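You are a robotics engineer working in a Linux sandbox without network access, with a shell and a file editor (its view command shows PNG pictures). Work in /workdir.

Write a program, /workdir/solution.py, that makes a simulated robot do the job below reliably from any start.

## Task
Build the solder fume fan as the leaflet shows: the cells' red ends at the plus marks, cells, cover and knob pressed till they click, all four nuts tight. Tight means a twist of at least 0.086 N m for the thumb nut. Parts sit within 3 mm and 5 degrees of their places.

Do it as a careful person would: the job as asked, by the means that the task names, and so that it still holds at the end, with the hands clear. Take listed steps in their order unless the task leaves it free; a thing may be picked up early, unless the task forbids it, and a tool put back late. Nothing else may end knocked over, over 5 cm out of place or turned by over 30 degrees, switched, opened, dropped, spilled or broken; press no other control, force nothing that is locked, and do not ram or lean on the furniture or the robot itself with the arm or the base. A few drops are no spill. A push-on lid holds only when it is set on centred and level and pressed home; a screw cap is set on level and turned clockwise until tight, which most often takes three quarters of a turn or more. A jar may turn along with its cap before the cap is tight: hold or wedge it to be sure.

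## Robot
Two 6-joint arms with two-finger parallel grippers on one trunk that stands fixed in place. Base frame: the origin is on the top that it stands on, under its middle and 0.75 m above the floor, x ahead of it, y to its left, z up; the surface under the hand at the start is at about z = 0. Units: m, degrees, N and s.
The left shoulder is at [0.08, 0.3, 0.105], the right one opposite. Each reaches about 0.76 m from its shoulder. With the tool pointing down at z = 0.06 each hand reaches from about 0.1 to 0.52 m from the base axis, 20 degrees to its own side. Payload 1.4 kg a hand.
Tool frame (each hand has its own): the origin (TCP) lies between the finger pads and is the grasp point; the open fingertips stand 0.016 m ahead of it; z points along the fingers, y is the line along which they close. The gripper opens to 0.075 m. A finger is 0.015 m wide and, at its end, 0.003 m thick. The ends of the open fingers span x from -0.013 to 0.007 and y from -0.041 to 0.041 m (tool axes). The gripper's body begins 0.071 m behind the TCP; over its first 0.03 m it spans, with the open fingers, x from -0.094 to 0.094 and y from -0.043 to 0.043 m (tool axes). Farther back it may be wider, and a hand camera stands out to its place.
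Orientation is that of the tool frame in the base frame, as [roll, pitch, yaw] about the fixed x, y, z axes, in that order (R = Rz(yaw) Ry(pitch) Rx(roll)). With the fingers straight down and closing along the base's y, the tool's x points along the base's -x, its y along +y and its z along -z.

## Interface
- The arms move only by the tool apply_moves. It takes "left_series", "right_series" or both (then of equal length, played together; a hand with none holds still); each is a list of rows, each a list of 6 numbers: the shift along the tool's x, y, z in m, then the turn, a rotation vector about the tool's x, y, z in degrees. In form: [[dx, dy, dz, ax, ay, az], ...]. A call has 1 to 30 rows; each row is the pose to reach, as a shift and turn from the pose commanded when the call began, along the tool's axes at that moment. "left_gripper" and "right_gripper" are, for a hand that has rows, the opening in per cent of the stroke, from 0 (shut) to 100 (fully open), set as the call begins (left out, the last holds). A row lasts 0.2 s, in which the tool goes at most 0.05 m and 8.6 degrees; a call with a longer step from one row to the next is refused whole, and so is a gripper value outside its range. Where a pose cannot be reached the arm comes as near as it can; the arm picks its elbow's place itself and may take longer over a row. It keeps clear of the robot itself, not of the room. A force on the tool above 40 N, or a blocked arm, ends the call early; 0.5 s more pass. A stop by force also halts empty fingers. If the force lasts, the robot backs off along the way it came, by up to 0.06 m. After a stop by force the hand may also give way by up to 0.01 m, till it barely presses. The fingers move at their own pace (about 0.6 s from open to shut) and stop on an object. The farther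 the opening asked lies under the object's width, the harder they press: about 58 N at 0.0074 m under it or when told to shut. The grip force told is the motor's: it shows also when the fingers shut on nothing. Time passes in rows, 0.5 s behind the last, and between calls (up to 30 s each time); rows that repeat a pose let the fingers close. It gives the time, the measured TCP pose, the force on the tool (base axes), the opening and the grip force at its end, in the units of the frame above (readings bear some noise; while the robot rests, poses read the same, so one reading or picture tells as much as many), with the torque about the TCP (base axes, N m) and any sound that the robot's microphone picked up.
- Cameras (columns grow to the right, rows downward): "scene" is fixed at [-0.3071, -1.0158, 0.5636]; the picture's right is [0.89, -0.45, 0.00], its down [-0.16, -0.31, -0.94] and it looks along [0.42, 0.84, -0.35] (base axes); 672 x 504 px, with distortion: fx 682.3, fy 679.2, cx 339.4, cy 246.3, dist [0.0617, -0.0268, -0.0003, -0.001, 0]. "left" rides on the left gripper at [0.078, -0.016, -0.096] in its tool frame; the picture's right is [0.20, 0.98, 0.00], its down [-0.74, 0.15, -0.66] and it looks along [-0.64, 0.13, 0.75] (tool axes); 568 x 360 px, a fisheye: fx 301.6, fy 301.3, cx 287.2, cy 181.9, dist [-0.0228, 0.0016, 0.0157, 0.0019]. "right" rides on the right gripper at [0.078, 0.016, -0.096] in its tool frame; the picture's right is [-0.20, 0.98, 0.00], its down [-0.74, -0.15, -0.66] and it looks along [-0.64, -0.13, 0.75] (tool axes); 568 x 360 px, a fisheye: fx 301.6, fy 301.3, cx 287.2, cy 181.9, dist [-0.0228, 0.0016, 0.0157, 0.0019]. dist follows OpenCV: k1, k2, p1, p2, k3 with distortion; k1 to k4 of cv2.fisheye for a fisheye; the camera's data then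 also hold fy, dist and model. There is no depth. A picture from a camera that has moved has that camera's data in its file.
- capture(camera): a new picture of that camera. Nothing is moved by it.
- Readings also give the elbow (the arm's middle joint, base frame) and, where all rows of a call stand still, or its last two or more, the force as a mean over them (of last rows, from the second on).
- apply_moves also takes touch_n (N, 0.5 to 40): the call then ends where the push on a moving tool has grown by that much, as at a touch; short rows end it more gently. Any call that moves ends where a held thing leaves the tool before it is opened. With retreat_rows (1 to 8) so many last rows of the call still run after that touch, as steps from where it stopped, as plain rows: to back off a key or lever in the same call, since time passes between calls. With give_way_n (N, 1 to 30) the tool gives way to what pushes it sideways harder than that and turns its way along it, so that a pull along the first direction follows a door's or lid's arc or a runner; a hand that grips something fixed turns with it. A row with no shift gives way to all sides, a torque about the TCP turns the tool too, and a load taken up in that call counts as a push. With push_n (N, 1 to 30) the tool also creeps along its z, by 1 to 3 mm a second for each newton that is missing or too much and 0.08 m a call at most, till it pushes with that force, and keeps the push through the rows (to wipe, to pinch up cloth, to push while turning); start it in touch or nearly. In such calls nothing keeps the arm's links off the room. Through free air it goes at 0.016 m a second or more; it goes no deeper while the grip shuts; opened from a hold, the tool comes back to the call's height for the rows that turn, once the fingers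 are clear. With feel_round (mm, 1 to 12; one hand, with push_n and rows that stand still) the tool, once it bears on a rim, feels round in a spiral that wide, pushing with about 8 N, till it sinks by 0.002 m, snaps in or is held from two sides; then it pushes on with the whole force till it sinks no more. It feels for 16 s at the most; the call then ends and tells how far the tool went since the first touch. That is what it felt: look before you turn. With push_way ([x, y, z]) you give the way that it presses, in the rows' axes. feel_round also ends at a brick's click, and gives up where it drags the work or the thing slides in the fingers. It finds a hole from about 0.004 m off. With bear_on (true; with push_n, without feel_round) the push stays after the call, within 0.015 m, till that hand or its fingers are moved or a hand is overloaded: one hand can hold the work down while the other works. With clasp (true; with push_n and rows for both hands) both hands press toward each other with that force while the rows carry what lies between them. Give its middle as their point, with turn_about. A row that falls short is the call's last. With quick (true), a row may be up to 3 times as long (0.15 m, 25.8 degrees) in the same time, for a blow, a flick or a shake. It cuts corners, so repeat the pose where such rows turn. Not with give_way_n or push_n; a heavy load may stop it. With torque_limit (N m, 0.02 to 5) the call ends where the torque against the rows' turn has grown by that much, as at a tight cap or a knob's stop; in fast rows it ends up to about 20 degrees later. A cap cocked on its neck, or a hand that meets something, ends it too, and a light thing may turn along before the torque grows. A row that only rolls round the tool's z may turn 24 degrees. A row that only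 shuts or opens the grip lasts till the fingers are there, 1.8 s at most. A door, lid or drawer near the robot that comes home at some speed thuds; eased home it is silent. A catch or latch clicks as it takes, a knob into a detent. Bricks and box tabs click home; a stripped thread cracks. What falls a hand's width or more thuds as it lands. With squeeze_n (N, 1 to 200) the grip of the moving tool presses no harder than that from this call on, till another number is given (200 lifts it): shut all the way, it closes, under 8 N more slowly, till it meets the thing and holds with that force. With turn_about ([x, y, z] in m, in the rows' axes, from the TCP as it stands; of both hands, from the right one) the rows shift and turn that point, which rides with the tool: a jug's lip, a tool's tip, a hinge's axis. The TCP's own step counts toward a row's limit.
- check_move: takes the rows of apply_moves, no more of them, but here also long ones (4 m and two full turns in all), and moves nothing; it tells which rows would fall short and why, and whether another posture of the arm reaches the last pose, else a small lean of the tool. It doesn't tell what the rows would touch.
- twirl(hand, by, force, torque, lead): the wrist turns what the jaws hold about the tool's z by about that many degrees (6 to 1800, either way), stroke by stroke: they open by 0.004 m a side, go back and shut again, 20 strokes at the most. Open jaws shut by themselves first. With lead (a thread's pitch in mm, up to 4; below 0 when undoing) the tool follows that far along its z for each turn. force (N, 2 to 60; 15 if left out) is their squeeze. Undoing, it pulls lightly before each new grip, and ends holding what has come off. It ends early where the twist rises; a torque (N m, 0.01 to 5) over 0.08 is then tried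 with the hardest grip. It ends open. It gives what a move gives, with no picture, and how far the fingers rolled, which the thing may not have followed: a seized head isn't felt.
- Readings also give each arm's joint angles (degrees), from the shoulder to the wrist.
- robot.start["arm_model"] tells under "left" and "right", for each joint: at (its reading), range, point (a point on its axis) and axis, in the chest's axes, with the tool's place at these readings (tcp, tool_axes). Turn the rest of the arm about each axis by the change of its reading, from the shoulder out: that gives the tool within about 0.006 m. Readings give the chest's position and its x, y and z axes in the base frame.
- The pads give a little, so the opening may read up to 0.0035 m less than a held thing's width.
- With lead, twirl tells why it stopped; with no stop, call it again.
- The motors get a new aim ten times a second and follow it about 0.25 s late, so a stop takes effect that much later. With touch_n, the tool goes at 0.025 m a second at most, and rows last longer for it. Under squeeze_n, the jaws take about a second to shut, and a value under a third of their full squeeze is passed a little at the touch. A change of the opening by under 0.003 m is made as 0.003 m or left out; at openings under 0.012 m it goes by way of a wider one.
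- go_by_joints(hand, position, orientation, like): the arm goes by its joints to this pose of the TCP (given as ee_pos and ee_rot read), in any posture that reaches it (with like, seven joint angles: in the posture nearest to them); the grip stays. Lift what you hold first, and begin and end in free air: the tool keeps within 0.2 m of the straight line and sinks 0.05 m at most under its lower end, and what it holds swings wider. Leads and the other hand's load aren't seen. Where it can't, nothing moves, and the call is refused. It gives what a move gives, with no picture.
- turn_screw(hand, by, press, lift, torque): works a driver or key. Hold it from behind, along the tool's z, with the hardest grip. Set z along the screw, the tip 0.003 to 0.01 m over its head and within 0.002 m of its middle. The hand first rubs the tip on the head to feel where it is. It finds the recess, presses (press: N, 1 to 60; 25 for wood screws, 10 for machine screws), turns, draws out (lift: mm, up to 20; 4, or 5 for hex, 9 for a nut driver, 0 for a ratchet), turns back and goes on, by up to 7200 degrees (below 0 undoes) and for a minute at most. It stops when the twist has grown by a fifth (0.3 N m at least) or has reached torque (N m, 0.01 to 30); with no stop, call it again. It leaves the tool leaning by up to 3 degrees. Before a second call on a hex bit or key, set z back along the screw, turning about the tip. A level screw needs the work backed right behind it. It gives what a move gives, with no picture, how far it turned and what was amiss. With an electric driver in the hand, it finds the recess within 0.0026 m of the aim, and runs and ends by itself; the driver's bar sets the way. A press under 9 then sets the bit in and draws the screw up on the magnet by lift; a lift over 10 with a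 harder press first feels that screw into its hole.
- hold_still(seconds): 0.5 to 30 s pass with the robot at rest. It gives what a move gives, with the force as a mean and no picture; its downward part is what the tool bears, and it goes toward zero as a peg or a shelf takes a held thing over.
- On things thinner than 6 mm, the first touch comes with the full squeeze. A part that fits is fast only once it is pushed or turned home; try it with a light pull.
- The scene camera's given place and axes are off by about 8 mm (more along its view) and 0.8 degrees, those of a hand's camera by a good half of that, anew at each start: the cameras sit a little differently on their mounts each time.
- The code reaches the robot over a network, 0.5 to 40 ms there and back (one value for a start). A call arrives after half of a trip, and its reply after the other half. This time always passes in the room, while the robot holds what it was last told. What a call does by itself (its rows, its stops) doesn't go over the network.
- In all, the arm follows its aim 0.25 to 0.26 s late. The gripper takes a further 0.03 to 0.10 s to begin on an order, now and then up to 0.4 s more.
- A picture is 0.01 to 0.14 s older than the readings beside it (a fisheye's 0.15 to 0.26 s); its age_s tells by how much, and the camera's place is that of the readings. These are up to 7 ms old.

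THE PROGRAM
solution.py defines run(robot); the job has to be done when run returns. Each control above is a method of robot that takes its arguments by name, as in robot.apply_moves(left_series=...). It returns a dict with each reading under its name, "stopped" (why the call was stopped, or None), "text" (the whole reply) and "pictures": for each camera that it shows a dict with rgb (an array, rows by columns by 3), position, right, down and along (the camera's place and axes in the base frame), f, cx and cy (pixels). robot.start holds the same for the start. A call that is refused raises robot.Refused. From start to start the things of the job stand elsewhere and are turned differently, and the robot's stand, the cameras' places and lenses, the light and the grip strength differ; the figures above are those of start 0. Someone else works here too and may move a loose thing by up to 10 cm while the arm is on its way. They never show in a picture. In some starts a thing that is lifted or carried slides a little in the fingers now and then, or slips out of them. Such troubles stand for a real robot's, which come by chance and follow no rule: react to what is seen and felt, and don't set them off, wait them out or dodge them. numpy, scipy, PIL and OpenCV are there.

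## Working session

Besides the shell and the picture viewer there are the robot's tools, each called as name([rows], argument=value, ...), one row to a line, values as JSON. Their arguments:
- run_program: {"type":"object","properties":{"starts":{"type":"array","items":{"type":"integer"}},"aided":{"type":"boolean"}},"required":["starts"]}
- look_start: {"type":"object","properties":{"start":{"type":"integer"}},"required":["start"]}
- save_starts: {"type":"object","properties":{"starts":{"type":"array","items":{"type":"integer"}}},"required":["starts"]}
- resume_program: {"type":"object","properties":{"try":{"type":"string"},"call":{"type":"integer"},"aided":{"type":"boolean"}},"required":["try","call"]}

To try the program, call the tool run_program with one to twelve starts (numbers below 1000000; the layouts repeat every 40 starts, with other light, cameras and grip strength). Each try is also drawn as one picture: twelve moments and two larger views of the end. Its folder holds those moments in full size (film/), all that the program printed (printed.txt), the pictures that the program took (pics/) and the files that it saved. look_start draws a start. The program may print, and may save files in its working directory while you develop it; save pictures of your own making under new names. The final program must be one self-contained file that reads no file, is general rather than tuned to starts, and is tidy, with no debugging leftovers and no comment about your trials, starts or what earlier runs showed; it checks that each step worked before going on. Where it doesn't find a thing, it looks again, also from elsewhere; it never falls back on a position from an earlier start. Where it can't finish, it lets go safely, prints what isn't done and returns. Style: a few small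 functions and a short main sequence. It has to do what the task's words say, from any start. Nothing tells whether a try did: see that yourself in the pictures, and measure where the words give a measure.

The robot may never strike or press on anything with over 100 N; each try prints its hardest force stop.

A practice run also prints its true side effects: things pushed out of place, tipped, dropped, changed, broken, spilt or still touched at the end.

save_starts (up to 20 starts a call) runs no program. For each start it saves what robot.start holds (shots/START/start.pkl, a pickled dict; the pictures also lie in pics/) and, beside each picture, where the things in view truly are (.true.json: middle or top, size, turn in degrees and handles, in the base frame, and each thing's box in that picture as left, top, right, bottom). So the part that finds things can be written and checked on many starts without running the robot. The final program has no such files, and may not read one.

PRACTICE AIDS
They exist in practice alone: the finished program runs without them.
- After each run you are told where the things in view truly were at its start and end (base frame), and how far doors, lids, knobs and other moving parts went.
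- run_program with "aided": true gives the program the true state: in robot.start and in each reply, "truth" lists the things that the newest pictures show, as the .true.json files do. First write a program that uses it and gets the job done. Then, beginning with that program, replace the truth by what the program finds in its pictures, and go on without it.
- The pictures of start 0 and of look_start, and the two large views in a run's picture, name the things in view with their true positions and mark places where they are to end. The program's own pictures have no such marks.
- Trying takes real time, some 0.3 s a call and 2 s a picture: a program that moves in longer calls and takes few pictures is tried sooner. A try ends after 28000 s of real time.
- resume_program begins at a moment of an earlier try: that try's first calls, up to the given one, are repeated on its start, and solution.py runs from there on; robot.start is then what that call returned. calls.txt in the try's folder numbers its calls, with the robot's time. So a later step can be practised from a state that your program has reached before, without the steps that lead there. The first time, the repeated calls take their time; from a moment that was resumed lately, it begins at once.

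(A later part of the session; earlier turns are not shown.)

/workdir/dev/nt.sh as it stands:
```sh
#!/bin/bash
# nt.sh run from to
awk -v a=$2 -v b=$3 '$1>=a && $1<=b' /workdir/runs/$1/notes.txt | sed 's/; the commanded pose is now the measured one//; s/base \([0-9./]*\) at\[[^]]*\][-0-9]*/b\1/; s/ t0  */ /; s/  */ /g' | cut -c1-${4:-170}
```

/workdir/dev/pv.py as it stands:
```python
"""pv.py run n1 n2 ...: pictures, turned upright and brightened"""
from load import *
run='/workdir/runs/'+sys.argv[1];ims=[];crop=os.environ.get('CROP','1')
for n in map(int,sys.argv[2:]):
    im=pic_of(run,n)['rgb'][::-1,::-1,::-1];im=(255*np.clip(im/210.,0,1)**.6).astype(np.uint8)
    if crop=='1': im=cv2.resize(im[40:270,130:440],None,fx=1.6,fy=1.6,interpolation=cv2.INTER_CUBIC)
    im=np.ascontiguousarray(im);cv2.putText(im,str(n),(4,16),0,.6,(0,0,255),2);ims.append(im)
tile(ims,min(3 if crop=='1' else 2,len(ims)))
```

run_program(starts=[23,63,103,30,110,150,27,31,29], aided=true)

```text
start 23: the program ran to its end; ended at 195 s after 85 calls; force stops 0; side effects: none; picture: runs/034_start23/film.png
truly, at the start (base frame, m): fume fan base middle [0.252, 0.05, 0.037], turned -90.0 degrees; rubber spacer middle [0.084, 0.033, 0.005], turned -33.0 degrees; rubber spacer middle [0.166, -0.078, 0.005], turned -87.0 degrees; rubber spacer middle [0.122, 0.148, 0.005], turned 102.0 degrees; rubber spacer middle [0.341, -0.026, 0.005], turned 133.0 degrees; square fan middle [0.484, 0.15, 0.013], turned -77.0 degrees; filter frame middle [0.431, -0.203, 0.006], turned -62.0 degrees; carbon filter middle [0.139, 0.047, 0.005], turned 29.0 degrees; fan guard middle [0.379, 0.107, 0.016], turned -91.0 degrees; round cell middle [0.362, 0.206, 0.014], turned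 -91.0 degrees; round cell middle [0.4, 0.205, 0.014], turned 89.0 degrees; thumb nut middle [0.134, 0.321, 0.006], turned -54.0 degrees; thumb nut middle [0.31, 0.167, 0.006], turned 156.0 degrees; thumb nut middle [0.262, 0.239, 0.006], turned -153.0 degrees; thumb nut middle [0.216, 0.194, 0.006], turned -127.0 degrees; cell cover middle [0.266, -0.113, 0.012], turned -106.0 degrees
truly, at the end (base frame, m): fume fan base middle [0.252, 0.05, 0.037], turned -90.0 degrees; rubber spacer middle [0.084, 0.033, 0.005], turned -33.0 degrees; rubber spacer middle [0.166, -0.078, 0.005], turned -87.0 degrees; rubber spacer middle [0.122, 0.148, 0.005], turned 102.0 degrees; rubber spacer middle [0.341, -0.026, 0.005], turned 133.0 degrees; square fan middle [0.484, 0.15, 0.013], turned -77.0 degrees; filter frame middle [0.431, -0.203, 0.006], turned -62.0 degrees; carbon filter middle [0.139, 0.047, 0.005], turned 29.0 degrees; fan guard middle [0.379, 0.107, 0.016], turned -91.0 degrees; round cell middle [0.362, 0.206, 0.014], turned -91.0 degrees; round cell middle [0.4, 0.205, 0.014], turned 89.0 degrees; thumb nut middle [0.209, -0.069, 0.006], turned 60.0 degrees; thumb nut middle [0.31, 0.167, 0.006], turned 156.0 degrees; thumb nut middle [0.262, 0.239, 0.006], turned -153.0 degrees; thumb nut middle [0.216, 0.194, 0.006], turned -127.0 degrees; cell cover middle [0.266, -0.113, 0.012], turned -106.0 degrees
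44 Setback: the fingers did not get hold of the nut.
65 Setback: the fingers did not get down round the nut.
fetched nut 18.1

start 63: the program ran to its end; ended at 196 s after 97 calls; force stops 0; side effects: none; picture: runs/034_start63/film.png
truly, at the start (base frame, m): fume fan base middle [0.252, 0.05, 0.037], turned -90.0 degrees; rubber spacer middle [0.084, 0.033, 0.005], turned -33.0 degrees; rubber spacer middle [0.166, -0.078, 0.005], turned -87.0 degrees; rubber spacer middle [0.122, 0.148, 0.005], turned 102.0 degrees; rubber spacer middle [0.341, -0.026, 0.005], turned 133.0 degrees; square fan middle [0.484, 0.15, 0.013], turned -77.0 degrees; filter frame middle [0.431, -0.203, 0.006], turned -62.0 degrees; carbon filter middle [0.139, 0.047, 0.005], turned 29.0 degrees; fan guard middle [0.379, 0.107, 0.016], turned -91.0 degrees; round cell middle [0.362, 0.206, 0.014], turned -91.0 degrees; round cell middle [0.4, 0.205, 0.014], turned 89.0 degrees; thumb nut middle [0.134, 0.321, 0.006], turned -54.0 degrees; thumb nut middle [0.31, 0.167, 0.006], turned 156.0 degrees; thumb nut middle [0.262, 0.239, 0.006], turned -153.0 degrees; thumb nut middle [0.216, 0.194, 0.006], turned -127.0 degrees; cell cover middle [0.266, -0.113, 0.012], turned -106.0 degrees
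truly, at the end (base frame, m): fume fan base middle [0.252, 0.05, 0.037], turned -90.0 degrees; rubber spacer middle [0.084, 0.033, 0.005], turned -33.0 degrees; rubber spacer middle [0.166, -0.078, 0.005], turned -87.0 degrees; rubber spacer middle [0.122, 0.148, 0.005], turned 102.0 degrees; rubber spacer middle [0.341, -0.026, 0.005], turned 133.0 degrees; square fan middle [0.484, 0.15, 0.013], turned -77.0 degrees; filter frame middle [0.431, -0.203, 0.006], turned -62.0 degrees; carbon filter middle [0.139, 0.047, 0.005], turned 29.0 degrees; fan guard middle [0.379, 0.107, 0.016], turned -91.0 degrees; round cell middle [0.362, 0.206, 0.014], turned -91.0 degrees; round cell middle [0.4, 0.205, 0.014], turned 89.0 degrees; thumb nut middle [0.224, -0.063, 0.006], turned -156.0 degrees; thumb nut middle [0.31, 0.167, 0.006], turned 156.0 degrees; thumb nut middle [0.262, 0.239, 0.006], turned -153.0 degrees; thumb nut middle [0.216, 0.194, 0.006], turned -127.0 degrees; cell cover middle [0.266, -0.113, 0.012], turned -106.0 degrees
48 Setback: the fingers did not get hold of the nut.
69 Setback: the fingers did not get down round the nut.
fetched nut 17.1

start 103: the program ran to its end; ended at 122 s after 54 calls; force stops 0; side effects: none; picture: runs/034_start103/film.png
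truly, at the start (base frame, m): fume fan base middle [0.252, 0.05, 0.037], turned -90.0 degrees; rubber spacer middle [0.084, 0.033, 0.005], turned -33.0 degrees; rubber spacer middle [0.166, -0.078, 0.005], turned -87.0 degrees; rubber spacer middle [0.122, 0.148, 0.005], turned 102.0 degrees; rubber spacer middle [0.341, -0.026, 0.005], turned 133.0 degrees; square fan middle [0.484, 0.15, 0.013], turned -77.0 degrees; filter frame middle [0.431, -0.203, 0.006], turned -62.0 degrees; carbon filter middle [0.139, 0.047, 0.005], turned 29.0 degrees; fan guard middle [0.379, 0.107, 0.016], turned -91.0 degrees; round cell middle [0.362, 0.206, 0.014], turned -91.0 degrees; round cell middle [0.4, 0.205, 0.014], turned 89.0 degrees; thumb nut middle [0.134, 0.321, 0.006], turned -54.0 degrees; thumb nut middle [0.31, 0.167, 0.006], turned 156.0 degrees; thumb nut middle [0.262, 0.239, 0.006], turned -153.0 degrees; thumb nut middle [0.216, 0.194, 0.006], turned -127.0 degrees; cell cover middle [0.266, -0.113, 0.012], turned -106.0 degrees
truly, at the end (base frame, m): fume fan base middle [0.252, 0.05, 0.037], turned -90.0 degrees; rubber spacer middle [0.084, 0.033, 0.005], turned -33.0 degrees; rubber spacer middle [0.166, -0.078, 0.005], turned -87.0 degrees; rubber spacer middle [0.122, 0.148, 0.005], turned 102.0 degrees; rubber spacer middle [0.341, -0.026, 0.005], turned 133.0 degrees; square fan middle [0.484, 0.15, 0.013], turned -77.0 degrees; filter frame middle [0.431, -0.203, 0.006], turned -62.0 degrees; carbon filter middle [0.139, 0.047, 0.005], turned 29.0 degrees; fan guard middle [0.379, 0.107, 0.016], turned -91.0 degrees; round cell middle [0.362, 0.206, 0.014], turned -91.0 degrees; round cell middle [0.4, 0.205, 0.014], turned 89.0 degrees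; thumb nut middle [0.213, -0.066, 0.006], turned 73.0 degrees; thumb nut middle [0.31, 0.167, 0.006], turned 156.0 degrees; thumb nut middle [0.262, 0.239, 0.006], turned -153.0 degrees; thumb nut middle [0.216, 0.194, 0.006], turned -127.0 degrees; cell cover middle [0.266, -0.113, 0.012], turned -106.0 degrees
fetched nut 16.2

start 30: the program ran to its end; ended at 647 s after 293 calls; force stops 0; side effects: none; picture: runs/034_start30/film.png
truly, at the start (base frame, m): fume fan base middle [0.24, -0.046, 0.037], turned 93.0 degrees; rubber spacer middle [0.215, 0.068, 0.005], turned 96.0 degrees; rubber spacer middle [0.262, 0.142, 0.005], turned -54.0 degrees; rubber spacer middle [0.407, -0.039, 0.005], turned 10.0 degrees; square fan middle [0.47, 0.05, 0.013], turned -89.0 degrees; filter frame middle [0.467, -0.045, 0.006], turned -77.0 degrees; carbon filter middle [0.065, -0.128, 0.005], turned 45.0 degrees; fan guard middle [0.38, 0.05, 0.016], turned -86.0 degrees; round cell middle [0.355, 0.146, 0.014], turned -86.0 degrees; round cell middle [0.393, 0.149, 0.014], turned 94.0 degrees; thumb nut middle [0.107, 0.126, 0.006], turned -160.0 degrees; thumb nut middle [0.123, 0.089, 0.006], turned -166.0 degrees; thumb nut middle [0.205, 0.2, 0.006], turned -95.0 degrees; thumb nut middle [0.296, 0.106, 0.006], turned 114.0 degrees; cell cover middle [0.447, -0.143, 0.012], turned 168.0 degrees; speed knob middle [0.342, -0.075, 0.008], turned -76.0 degrees
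truly, at the end (base frame, m): fume fan base middle [0.24, -0.046, 0.037], turned 93.0 degrees; rubber spacer middle [0.215, 0.068, 0.005], turned 96.0 degrees; rubber spacer middle [0.262, 0.142, 0.005], turned -54.0 degrees; rubber spacer middle [0.407, -0.039, 0.005], turned 10.0 degrees; square fan middle [0.47, 0.05, 0.013], turned -89.0 degrees; filter frame middle [0.467, -0.045, 0.006], turned -77.0 degrees; carbon filter middle [0.065, -0.128, 0.005], turned 45.0 degrees; fan guard middle [0.38, 0.05, 0.016], turned -86.0 degrees; round cell middle [0.355, 0.146, 0.014], turned -86.0 degrees; round cell middle [0.393, 0.149, 0.014], turned 94.0 degrees; thumb nut middle [0.107, 0.126, 0.006], turned -160.0 degrees; thumb nut middle [0.123, 0.089, 0.006], turned -166.0 degrees; thumb nut middle [0.205, 0.2, 0.006], turned -95.0 degrees; thumb nut middle [0.296, 0.106, 0.006], turned 114.0 degrees; cell cover middle [0.447, -0.143, 0.012], turned 168.0 degrees; speed knob middle [0.342, -0.075, 0.008], turned -76.0 degrees
36 Setback: a pose is out of reach.
36 Setback: a pose is out of reach.
104 Setback: no spacer was found.
170 Setback: no spacer was found.
237 Setback: the spacer is not where it should be.
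291 Setback: the spacer is not where it should be.
291 Setback: a pose is out of reach.
291 Setback: a pose is out of reach.
FAILED spacer

start 110: the program ran to its end; ended at 562 s after 251 calls; force stops 0; side effects: none; picture: runs/034_start110/film.png
truly, at the start (base frame, m): fume fan base middle [0.24, -0.046, 0.037], turned 93.0 degrees; rubber spacer middle [0.215, 0.068, 0.005], turned 96.0 degrees; rubber spacer middle [0.262, 0.142, 0.005], turned -54.0 degrees; rubber spacer middle [0.407, -0.039, 0.005], turned 10.0 degrees; square fan middle [0.47, 0.05, 0.013], turned -89.0 degrees; filter frame middle [0.467, -0.045, 0.006], turned -77.0 degrees; carbon filter middle [0.065, -0.128, 0.005], turned 45.0 degrees; fan guard middle [0.38, 0.05, 0.016], turned -86.0 degrees; round cell middle [0.355, 0.146, 0.014], turned -86.0 degrees; round cell middle [0.393, 0.149, 0.014], turned 94.0 degrees; thumb nut middle [0.107, 0.126, 0.006], turned -160.0 degrees; thumb nut middle [0.123, 0.089, 0.006], turned -166.0 degrees; thumb nut middle [0.205, 0.2, 0.006], turned -95.0 degrees; thumb nut middle [0.296, 0.106, 0.006], turned 114.0 degrees; cell cover middle [0.447, -0.143, 0.012], turned 168.0 degrees; speed knob middle [0.342, -0.075, 0.008], turned -76.0 degrees
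truly, at the end (base frame, m): fume fan base middle [0.24, -0.046, 0.037], turned 93.0 degrees; rubber spacer middle [0.215, 0.068, 0.005], turned 96.0 degrees; rubber spacer middle [0.262, 0.142, 0.005], turned -54.0 degrees; rubber spacer middle [0.407, -0.039, 0.005], turned 10.0 degrees; square fan middle [0.47, 0.05, 0.013], turned -89.0 degrees; filter frame middle [0.467, -0.045, 0.006], turned -77.0 degrees; carbon filter middle [0.065, -0.128, 0.005], turned 45.0 degrees; fan guard middle [0.38, 0.05, 0.016], turned -86.0 degrees; round cell middle [0.355, 0.146, 0.014], turned -86.0 degrees; round cell middle [0.393, 0.149, 0.014], turned 94.0 degrees; thumb nut middle [0.107, 0.126, 0.006], turned -160.0 degrees; thumb nut middle [0.123, 0.089, 0.006], turned -166.0 degrees; thumb nut middle [0.205, 0.2, 0.006], turned -95.0 degrees; thumb nut middle [0.296, 0.106, 0.006], turned 114.0 degrees; cell cover middle [0.447, -0.143, 0.012], turned 168.0 degrees; speed knob middle [0.342, -0.075, 0.008], turned -76.0 degrees
36 Setback: a pose is out of reach.
36 Setback: a pose is out of reach.
111 Setback: no spacer was found.
180 Setback: no spacer was found.
250 Setback: no spacer was found.
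FAILED spacer

start 150: the program ran to its end; ended at 567 s after 253 calls; force stops 0; side effects: none; picture: runs/034_start150/film.png
truly, at the start (base frame, m): fume fan base middle [0.24, -0.046, 0.037], turned 93.0 degrees; rubber spacer middle [0.215, 0.068, 0.005], turned 96.0 degrees; rubber spacer middle [0.262, 0.142, 0.005], turned -54.0 degrees; rubber spacer middle [0.407, -0.039, 0.005], turned 10.0 degrees; square fan middle [0.47, 0.05, 0.013], turned -89.0 degrees; filter frame middle [0.467, -0.045, 0.006], turned -77.0 degrees; carbon filter middle [0.065, -0.128, 0.005], turned 45.0 degrees; fan guard middle [0.38, 0.05, 0.016], turned -86.0 degrees; round cell middle [0.355, 0.146, 0.014], turned -86.0 degrees; round cell middle [0.393, 0.149, 0.014], turned 94.0 degrees; thumb nut middle [0.107, 0.126, 0.006], turned -160.0 degrees; thumb nut middle [0.123, 0.089, 0.006], turned -166.0 degrees; thumb nut middle [0.205, 0.2, 0.006], turned -95.0 degrees; thumb nut middle [0.296, 0.106, 0.006], turned 114.0 degrees; cell cover middle [0.447, -0.143, 0.012], turned 168.0 degrees; speed knob middle [0.342, -0.075, 0.008], turned -76.0 degrees
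truly, at the end (base frame, m): fume fan base middle [0.24, -0.046, 0.037], turned 93.0 degrees; rubber spacer middle [0.215, 0.068, 0.005], turned 96.0 degrees; rubber spacer middle [0.262, 0.142, 0.005], turned -54.0 degrees; rubber spacer middle [0.407, -0.039, 0.005], turned 10.0 degrees; square fan middle [0.47, 0.05, 0.013], turned -89.0 degrees; filter frame middle [0.467, -0.045, 0.006], turned -77.0 degrees; carbon filter middle [0.065, -0.128, 0.005], turned 45.0 degrees; fan guard middle [0.38, 0.05, 0.016], turned -86.0 degrees; round cell middle [0.355, 0.146, 0.014], turned -86.0 degrees; round cell middle [0.393, 0.149, 0.014], turned 94.0 degrees; thumb nut middle [0.107, 0.126, 0.006], turned -160.0 degrees; thumb nut middle [0.123, 0.089, 0.006], turned -166.0 degrees; thumb nut middle [0.205, 0.2, 0.006], turned -95.0 degrees; thumb nut middle [0.296, 0.106, 0.006], turned 114.0 degrees; cell cover middle [0.447, -0.143, 0.012], turned 168.0 degrees; speed knob middle [0.342, -0.075, 0.008], turned -76.0 degrees
36 Setback: a pose is out of reach.
36 Setback: a pose is out of reach.
36 Setback: a pose is out of reach.
110 Setback: no spacer was found.
181 Setback: no spacer was found.
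251 Setback: no spacer was found.
FAILED spacer

start 27: the program ran to its end; ended at 114 s after 53 calls; force stops 0; side effects: none; picture: runs/034_start27/film.png
truly, at the start (base frame, m): fume fan base middle [0.207, 0.066, 0.037], turned -89.0 degrees; rubber spacer middle [0.089, 0.06, 0.005], turned -58.0 degrees; rubber spacer middle [0.126, 0.081, 0.005], turned 89.0 degrees; rubber spacer middle [0.436, 0.058, 0.005], turned -109.0 degrees; rubber spacer middle [0.142, -0.048, 0.005], turned -98.0 degrees; square fan middle [0.424, 0.178, 0.013], turned -95.0 degrees; filter frame middle [0.311, 0.039, 0.006], turned -77.0 degrees; carbon filter middle [0.101, -0.144, 0.005], turned -36.0 degrees; fan guard middle [0.315, 0.123, 0.016], turned -90.0 degrees; round cell middle [0.242, 0.262, 0.009], turned 65.0 degrees; round cell middle [0.334, 0.221, 0.014], turned 90.0 degrees; thumb nut middle [0.051, 0.15, 0.006], turned -30.0 degrees; thumb nut middle [0.169, 0.196, 0.006], turned -117.0 degrees; thumb nut middle [0.118, 0.187, 0.006], turned -94.0 degrees; thumb nut middle [0.226, 0.175, 0.006], turned -50.0 degrees; cell cover middle [0.419, -0.116, 0.012], turned 68.0 degrees
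truly, at the end (base frame, m): fume fan base middle [0.207, 0.066, 0.037], turned -89.0 degrees; rubber spacer middle [0.089, 0.06, 0.005], turned -58.0 degrees; rubber spacer middle [0.126, 0.081, 0.005], turned 89.0 degrees; rubber spacer middle [0.436, 0.058, 0.005], turned -109.0 degrees; rubber spacer middle [0.142, -0.048, 0.005], turned -98.0 degrees; square fan middle [0.253, -0.086, 0.013], turned 0.0 degrees; filter frame middle [0.311, 0.039, 0.006], turned -77.0 degrees; carbon filter middle [0.101, -0.144, 0.005], turned -36.0 degrees; fan guard middle [0.315, 0.123, 0.016], turned -90.0 degrees; round cell middle [0.242, 0.262, 0.009], turned 65.0 degrees; round cell middle [0.334, 0.221, 0.014], turned 90.0 degrees; thumb nut middle [0.051, 0.15, 0.006], turned -30.0 degrees; thumb nut middle [0.169, 0.196, 0.006], turned -117.0 degrees; thumb nut middle [0.118, 0.187, 0.006], turned -94.0 degrees; thumb nut middle [0.226, 0.175, 0.006], turned -50.0 degrees; cell cover middle [0.419, -0.116, 0.012], turned 68.0 degrees
fetched fan 1.9

start 31: the program ran to its end; ended at 154 s after 70 calls; force stops 0; side effects: none; picture: runs/034_start31/film.png
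truly, at the start (base frame, m): fume fan base middle [0.253, -0.022, 0.037], turned -91.0 degrees; rubber spacer middle [0.058, -0.121, 0.005], turned -120.0 degrees; rubber spacer middle [0.394, -0.118, 0.005], turned -96.0 degrees; rubber spacer middle [0.145, -0.013, 0.005], turned -14.0 degrees; rubber spacer middle [0.117, -0.23, 0.005], turned 131.0 degrees; square fan middle [0.456, 0.116, 0.013], turned 91.0 degrees; filter frame middle [0.478, -0.084, 0.006], turned -106.0 degrees; carbon filter middle [0.357, -0.044, 0.005], turned 170.0 degrees; fan guard middle [0.365, 0.073, 0.016], turned -90.0 degrees; round cell middle [0.346, 0.171, 0.014], turned -90.0 degrees; round cell middle [0.384, 0.171, 0.014], turned 90.0 degrees; thumb nut middle [0.126, 0.234, 0.006], turned -134.0 degrees; thumb nut middle [0.124, 0.056, 0.006], turned 61.0 degrees; thumb nut middle [0.274, 0.127, 0.006], turned -91.0 degrees; thumb nut middle [0.096, 0.003, 0.006], turned -174.0 degrees; cell cover middle [0.416, -0.19, 0.012], turned 23.0 degrees
truly, at the end (base frame, m): fume fan base middle [0.253, -0.022, 0.037], turned -91.0 degrees; rubber spacer middle [0.058, -0.121, 0.005], turned -120.0 degrees; rubber spacer middle [0.394, -0.118, 0.005], turned -96.0 degrees; rubber spacer middle [0.145, -0.013, 0.005], turned -14.0 degrees; rubber spacer middle [0.182, 0.069, 0.005], turned -83.0 degrees; square fan middle [0.456, 0.116, 0.013], turned 91.0 degrees; filter frame middle [0.478, -0.084, 0.006], turned -106.0 degrees; carbon filter middle [0.357, -0.044, 0.005], turned 170.0 degrees; fan guard middle [0.365, 0.073, 0.016], turned -90.0 degrees; round cell middle [0.346, 0.171, 0.014], turned -90.0 degrees; round cell middle [0.384, 0.171, 0.014], turned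 90.0 degrees; thumb nut middle [0.263, -0.141, 0.006], turned 92.0 degrees; thumb nut middle [0.124, 0.056, 0.006], turned 61.0 degrees; thumb nut middle [0.274, 0.127, 0.006], turned -91.0 degrees; thumb nut middle [0.096, 0.003, 0.006], turned -174.0 degrees; cell cover middle [0.416, -0.19, 0.012], turned 23.0 degrees
fetched spacer 4.2
fetched nut 3.4

start 29: the program ran to its end; ended at 116 s after 53 calls; force stops 0; side effects: none; picture: runs/034_start29/film.png
truly, at the start (base frame, m): fume fan base middle [0.156, -0.018, 0.037], turned 2.0 degrees; rubber spacer middle [0.422, -0.193, 0.005], turned 62.0 degrees; rubber spacer middle [0.145, 0.065, 0.005], turned -98.0 degrees; rubber spacer middle [0.386, 0.034, 0.005], turned 117.0 degrees; square fan middle [0.405, 0.102, 0.013], turned -127.0 degrees; filter frame middle [0.337, -0.049, 0.006], turned 47.0 degrees; carbon filter middle [0.126, -0.127, 0.005], turned 81.0 degrees; fan guard middle [0.302, 0.055, 0.016], turned -91.0 degrees; round cell middle [0.285, 0.154, 0.014], turned -91.0 degrees; round cell middle [0.323, 0.153, 0.014], turned 89.0 degrees; thumb nut middle [0.268, -0.026, 0.006], turned -166.0 degrees; thumb nut middle [0.169, 0.113, 0.006], turned -94.0 degrees; thumb nut middle [0.214, 0.106, 0.006], turned -158.0 degrees; cell cover middle [0.323, -0.158, 0.012], turned -91.0 degrees; lever sleeve middle [0.422, 0.304, 0.018], turned -90.0 degrees; blue arcade button middle [0.359, 0.303, 0.016], turned -90.0 degrees
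truly, at the end (base frame, m): fume fan base middle [0.156, -0.018, 0.037], turned 2.0 degrees; rubber spacer middle [0.422, -0.193, 0.005], turned 62.0 degrees; rubber spacer middle [0.159, -0.233, 0.005], turned -95.0 degrees; rubber spacer middle [0.145, 0.065, 0.005], turned -98.0 degrees; square fan middle [0.237, -0.118, 0.013], turned -150.0 degrees; filter frame middle [0.337, -0.049, 0.006], turned 47.0 degrees; carbon filter middle [0.126, -0.127, 0.005], turned 81.0 degrees; fan guard middle [0.302, 0.055, 0.016], turned -91.0 degrees; round cell middle [0.285, 0.154, 0.014], turned -91.0 degrees; round cell middle [0.323, 0.153, 0.014], turned 89.0 degrees; thumb nut middle [0.012, 0.097, 0.006], turned 143.0 degrees; thumb nut middle [0.268, -0.026, 0.006], turned -166.0 degrees; thumb nut middle [0.169, 0.113, 0.006], turned -94.0 degrees; thumb nut middle [0.214, 0.106, 0.006], turned -158.0 degrees; cell cover middle [0.323, -0.158, 0.012], turned -91.0 degrees; speed knob middle [0.192, -0.163, 0.008], turned 92.0 degrees
fetched fan 1.4
```

```bash
cd /workdir; ls runs | tail -10; dev/nt.sh 034_start23 36 85 200; echo; dev/nt.sh 034_start63 36 75 200
```

```text
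033_start71
034_start103
034_start110
034_start150
034_start23
034_start27
034_start29
034_start30
034_start31
034_start63
36 t53 stock base:at[239.8 50.6 0.2]-90 trunk:at[-13.6 1.2 0. ]-0 cover:at[ 253.1 -112.4 -0.1]73 fan:at[472.6 150.6 -0. ]13 frame:at[ 418.8 -203.5 0. ]28 guard:at[366.8 107.8 12.9]-1 cell:at[350.4 207
36 t53 hard [(np.float64(18.1), 'nut'), (np.float64(1.5), 'fan'), (np.float64(1.0), 'spacer'), (np.float64(0.9), 'spacer')]
36 t53 FETCH nut
36 t53 choose left at[121.7 322.7 0. ]-1 lean -22 head 93 tilt 20 cost 8.4 ideal 0.5
39 approach l f0.74 nut 0.80/46 at[122.2 322.9 0. ]-1 miss[-11.1 -5.3 -39.6|0.2 -0.2 0.0] trim[0.0 0.0 -1.0
41 approach l f0.71 nut 0.79/48 at[122. 323. 0.]-1 miss[-5.0 -1.2 -13.0|0.2 -0.3 -0.2] trim[0.1 0.5 -1.3
43 approach l f0.70 nut 0.82/48 at[121.9 323.4 0. ]-1 miss[0.2 0.5 -1.4|0.1 -0.4 -0.0] trim[0.1 0.5 -2.1
44 t98 grip 0.0 -> 17.4 55N
44 t98 !! Setback: the fingers did not get hold of the nut. @try_step,mount,pick
45 t100 grip 25.4 -> 25.3 0N
45 t100 choose left at[121.9 323.4 0. ]-1 lean 28 head -69 tilt -20 cost 8.3 ideal 0.5
49 approach l f0.93 nut 0.89/44 at[122.2 322.5 0. ]-1 miss[-8.2 -19.6 -38.3|-0.4 -0.8 0.8] trim[0.0 0.0 -1.0
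51 approach l f0.94 nut 0.91/42 at[121.9 322. 0. ]-1 miss[-2.4 -6.6 -11.7|-0.2 -0.6 -0.1] trim[0.6 -0.1 -0.6
53 approach l f0.94 nut 0.93/42 at[121.8 321.5 -0. ]-2 miss[-2.2 -6.4 -10.5|-0.3 -0.6 -0.6] trim[0.2 -0.1 -0.2
55 approach l f0.95 nut 0.91/44 at[121.8 321.5 -0. ]-2 miss[-2.4 -5.3 -11.1|0.1 -0.3 -0.7] trim[0.8 0.3 0.7
57 approach l f0.93 nut 0.91/44 at[121.7 321.5 -0. ]-3 miss[-2.4 -5.3 -11.0|0.1 -0.4 -1.1] trim[0.3 0.1 0.3
59 approach l f0.95 nut 0.96/43 at[121.7 321.8 -0. ]-3 miss[-3.9 -4.7 -11.6|0.2 0.4 -0.4] trim[-0.1 0.6 0.8
61 approach l f0.94 nut 0.93/43 at[121.6 321.5 -0. ]-4 miss[-4.6 -5.2 -11.4|0.2 0.6 -0.9] trim[-0.0 0.2 0.3
63 approach l f0.94 nut 0.92/44 at[121.5 321.6 -0. ]-4 miss[-3.4 -4.4 -11.4|0.2 0.1 -0.6] trim[0.1 0.9 1.0
65 approach l f0.94 nut 0.92/44 at[121.4 321.5 -0. ]-4 miss[-3.4 -4.5 -11.4|0.2 0.1 -0.9] trim[0.0 0.4 0.4
65 !! Setback: the fingers did not get down round the nut. @try_step,mount,pick,approach
65 choose left at[121.4 321.5 -0. ]-4 lean -22 head 89 tilt 10 cost 19.4 ideal 0.5
69 approach l f0.82 nut 0.99/44 at[121.7 322.2 -0. ]-4 miss[-7.5 -14.0 -40.2|-0.3 0.0 -0.2] trim[0.0 0.0 -1.0
71 approach l f0.82 nut 0.85/46 at[121.6 322. -0. ]-4 miss[-1.8 -5.6 -14.5|-0.3 0.1 0.5] trim[0.5 -0.6 -2.2
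73 approach l f0.84 nut 0.83/47 at[121.8 321.8 -0. ]-5 miss[0.3 -1.1 -0.2|-0.2 -0.1 0.1] trim[0.5 -1.2 -2.3
74 t166 grip 0.0 -> 15.6 56N
75 pick l f0.86 nut 0.75/39 in[0.0 -0.2 0.1|-0.1 -0.1 -0.0] 
76 t167 aside nut
80 put_aside l f0.78 nut 0.90/38 in[-0.2 -0.3 0.5|-0.2 0.6 -0.1] 
82 t185 grip 21.9 -> 21.6 0N

36 t53 stock base:at[241.2 51.7 0.2]-90 trunk:at[-11.7 -0.3 -0. ]-1 cover:at[ 256.2 -111.2 -0.1]74 fan:at[473.1 154.3 -0.1]13 frame:at[ 422.9 -200.5 0.1]28 guard:at[367.6 110.3 12.9]-1 cell:at[350.2 2
36 t53 hard [(np.float64(17.1), 'nut'), (np.float64(1.5), 'fan'), (np.float64(1.3), 'frame'), (np.float64(1.0), 'spacer')]
36 t53 FETCH nut
36 t53 choose left at[120.2 322.5 -0. ]0 lean -22 head 94 tilt 20 cost 6.9 ideal 0.5
39 approach l f0.73 nut 0.78/46 at[120.8 322.2 -0. ]0 miss[-13.1 -6.5 -39.1|0.2 0.0 -0.2] trim[0.0 0.0 -1.0
41 approach l f0.70 nut 0.73/48 at[120.7 322.4 -0. ]-0 miss[-4.9 -0.4 -12.0|0.0 -0.3 -0.8] trim[-0.2 1.1 -0.7
43 approach l f0.71 nut 0.76/50 at[120.3 322.6 -0. ]1 miss[-2.3 1.3 -1.4|0.2 0.1 0.9] trim[-1.3 1.5 -1.4
45 approach l f0.71 nut 0.77/50 at[120. 322.9 -0. ]1 miss[-2.3 1.4 -1.5|0.5 0.2 0.3] trim[-2.5 2.1 -2.2
47 approach l f0.70 nut 0.81/50 at[119.7 323.2 -0. ]1 miss[-2.2 1.5 -1.5|0.6 0.6 0.1] trim[-3.6 2.8 -3.0
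48 t101 grip 0.0 -> 17.3 55N
48 t101 !! Setback: the fingers did not get hold of the nut. @try_step,mount,pick
49 t102 grip 25.3 -> 25.2 0N
49 t102 choose left at[119.7 323.2 -0. ]1 lean 28 head -67 tilt -20 cost 11.5 ideal 0.5
53 approach l f0.91 nut 0.89/45 at[120.9 321.9 -0. ]2 miss[-7.8 -17.4 -37.4|-0.3 -0.4 0.5] trim[0.0 0.0 -1.0
55 approach l f0.90 nut 0.95/42 at[120.8 321.5 -0. ]1 miss[-2.3 -6.3 -10.0|0.0 -0.5 -0.1] trim[0.4 0.0 0.4
57 approach l f0.92 nut 0.92/42 at[120.9 321.4 -0. ]1 miss[-2.2 -4.8 -7.2|-0.0 -0.5 -0.2] trim[0.2 0.0 0.1
59 approach l f0.91 nut 0.89/43 at[120.9 321.6 -0. ]1 miss[-2.7 -4.7 -12.0|-0.1 -0.0 -0.2] trim[0.3 0.5 0.5
61 approach l f0.91 nut 0.95/42 at[120.8 321.2 -0. ]1 miss[-2.1 -4.7 -10.3|-0.1 -0.0 -0.3] trim[0.1 0.2 0.2
63 approach l f0.91 nut 0.93/42 at[121. 321.1 -0. ]1 miss[-1.8 -4.9 -10.8|0.3 0.1 0.3] trim[0.8 0.8 1.3
65 approach l f0.90 nut 0.95/42 at[120.9 321.2 -0. ]1 miss[-2.5 -5.0 -9.1|0.1 0.3 -0.0] trim[0.3 0.3 0.5
67 approach l f0.90 nut 0.93/42 at[121. 321.5 -0.1]1 miss[-1.3 -4.0 -12.6|0.4 -0.4 -0.1] trim[1.2 1.1 0.5
69 approach l f0.89 nut 0.95/42 at[120.9 321.5 -0.1]1 miss[-1.3 -4.1 -12.6|0.4 -0.4 -0.1] trim[0.5 0.5 0.2
69 !! Setback: the fingers did not get down round the nut. @try_step,mount,pick,approach
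69 choose left at[120.9 321.5 -0.1]1 lean -31 head -65 tilt -10 cost 13.8 ideal 0.5
72 approach l f0.63 nut 1.00/40 at[120.2 322.2 -0.1]1 miss[-18.8 15.2 -38.5|-0.4 0.5 -0.1] trim[0.0 0.0 -1.0
74 approach l f0.34 nut 0.92/37 at[120.5 321.8 -0.1]1 miss[-6.5 6.0 -10.3|-0.2 0.3 -0.1] trim[-0.3 0.3 0.3
```

```bash
cd /workdir; dev/nt.sh 034_start30 36 300 200; echo; dev/nt.sh 034_start110 36 112 200
```

```text
36 t53 stock base:at[238.4 -43.8 0.2]94 trunk:at[-3.4 -1.1 0. ]2 cover:at[ 446.8 -139.1 -0.1]168 fan:at[468. 54.5 -0.1]2 frame:at[466. -41. 0.]13 guard:at[377.6 53.5 12.9]4 cell:at[351.2 150.6 13.9]-8
36 t53 hard [(1000.0, 'spacer'), (np.float64(1.8), 'nut'), (np.float64(1.7), 'fan'), (np.float64(1.6), 'frame')]
36 t53 FETCH spacer
36 t53 find spacer
36 t53 !! Setback: a pose is out of reach. @try_step,find,lookouts,eased
36 t53 find spacer
36 t53 !! Setback: a pose is out of reach. @try_step,find,lookouts,eased
36 t53 find spacer
44 inspect [398. 300. 0.] h65 s0 False
47 inspect [412. 348. 0.] h65 s0 False
56 inspect [426. 300. 0.] h6 s0 False
91 inspect [ 378. -272. 0.] h-107 s0 False
104 !! Setback: no spacer was found. @try_step
104 find spacer
110 inspect [416. 324. 0.] h65 s30 False
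131 inspect [398. 296. 0.] h59 s30 False
144 inspect [404. 346. 0.] h74 s30 False
161 inspect [428. 302. 0.] h3 s30 False
170 !! Setback: no spacer was found. @try_step
170 find spacer
179 inspect [396. 298. 0.] h66 s0 False
182 inspect [412. 348. 0.] h67 s0 False
187 inspect [424. 300. 0.] h5 s0 False
200 inspect [400. 326. 0.] h84 s0 False
234 inspect [ 384. -274. 0.] h-100 s0 True
234 found spacer at[ 381. -275.4 0. ]0
234 choose right at[ 381. -275.4 0. ]0 lean -10 head 45 cost 5.5 ideal 0.8
237 approach r f0.95 spacer 0.00/0 at[ 381. -275.5 0. ]0 LOST miss[-0.3 0.1 -39.2|0.1 0.3 0.2] trim[0.0 0.0 -1.0
237 !! Setback: the spacer is not where it should be. @try_step,mount,pick,approach,require
237 find spacer
240 inspect [ 381. -275. 0.] h420 s0 False
255 inspect [422. 338. 0.] h72 s30 False
268 inspect [418. 366. 0.] h82 s30 False
275 inspect [398. 300. 0.] h65 s30 False
288 inspect [426. 302. 0.] h6 s30 True
288 found spacer at[424.2 303.9 -0. ]0
288 choose left at[424.2 303.9 -0. ]0 lean 0 head -30 cost 5.3 ideal 0.8
291 approach l f0.74 spacer 0.00/0 at[424.2 303.9 -0. ]0 LOST miss[-1.6 0.4 -39.3|-0.0 0.3 -0.1] trim[0.0 0.0 -1.0
291 !! Setback: the spacer is not where it should be. @try_step,mount,pick,approach,require
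291 find spacer
291 !! Setback: a pose is out of reach. @try_step,find,lookouts,eased
291 find spacer
291 !! Setback: a pose is out of reach. @try_step,find,lookouts,eased

36 t54 stock base:at[237.4 -44.5 0.2]94 trunk:at[-4.8 -3. 0. ]1 cover:at[ 446.3 -138.6 -0.1]169 fan:at[466.3 55.1 -0.1]2 frame:at[465. -40.5 0. ]14 guard:at[375.9 53.6 12.9]5 cell:at[349. 150.5 14. ]-
36 t54 hard [(1000.0, 'spacer'), (np.float64(1.6), 'frame'), (np.float64(1.5), 'fan'), (np.float64(1.5), 'nut')]
36 t54 FETCH spacer
36 t54 find spacer
36 t54 !! Setback: a pose is out of reach. @try_step,find,lookouts,eased
36 t54 find spacer
36 t54 !! Setback: a pose is out of reach. @try_step,find,lookouts,eased
36 t54 find spacer
44 inspect [396. 302. 0.] h65 s0 False
47 inspect [414. 326. 0.] h65 s0 False
74 inspect [436. 354. 0.] h57 s0 False
79 inspect [424. 300. 0.] h-38 s0 False
93 inspect [ 378. -272. 0.] h-105 s0 False
99 inspect [396. 348. 0.] h99 s0 False
111 !! Setback: no spacer was found. @try_step
111 find spacer
```

```bash
cd /workdir/dev; python - <<'E'
from load import *
run='/workdir/runs/034_start30';caps=[l[0] for l in pickle.load(open(run+'/calls.pkl','rb')) if l[1]=='capture']
print([c for c in caps if 84<c<95 or 226<c<242 or 284<c<292])
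E
CROP=0 python pv.py 034_start30 88 91 231 234 237 288 2>&1 | tail -2
```

```text
[86, 89, 91, 229, 232, 234, 237, 240, 286, 288, 291]
         ~~~~~~~~~~^^^
ValueError: 88 is not in list
```

```bash
cd /workdir/dev; CROP=0 python pv.py 034_start30 89 91 232 234 237 288 2>&1 | tail -2
```

```text
(no output)
```

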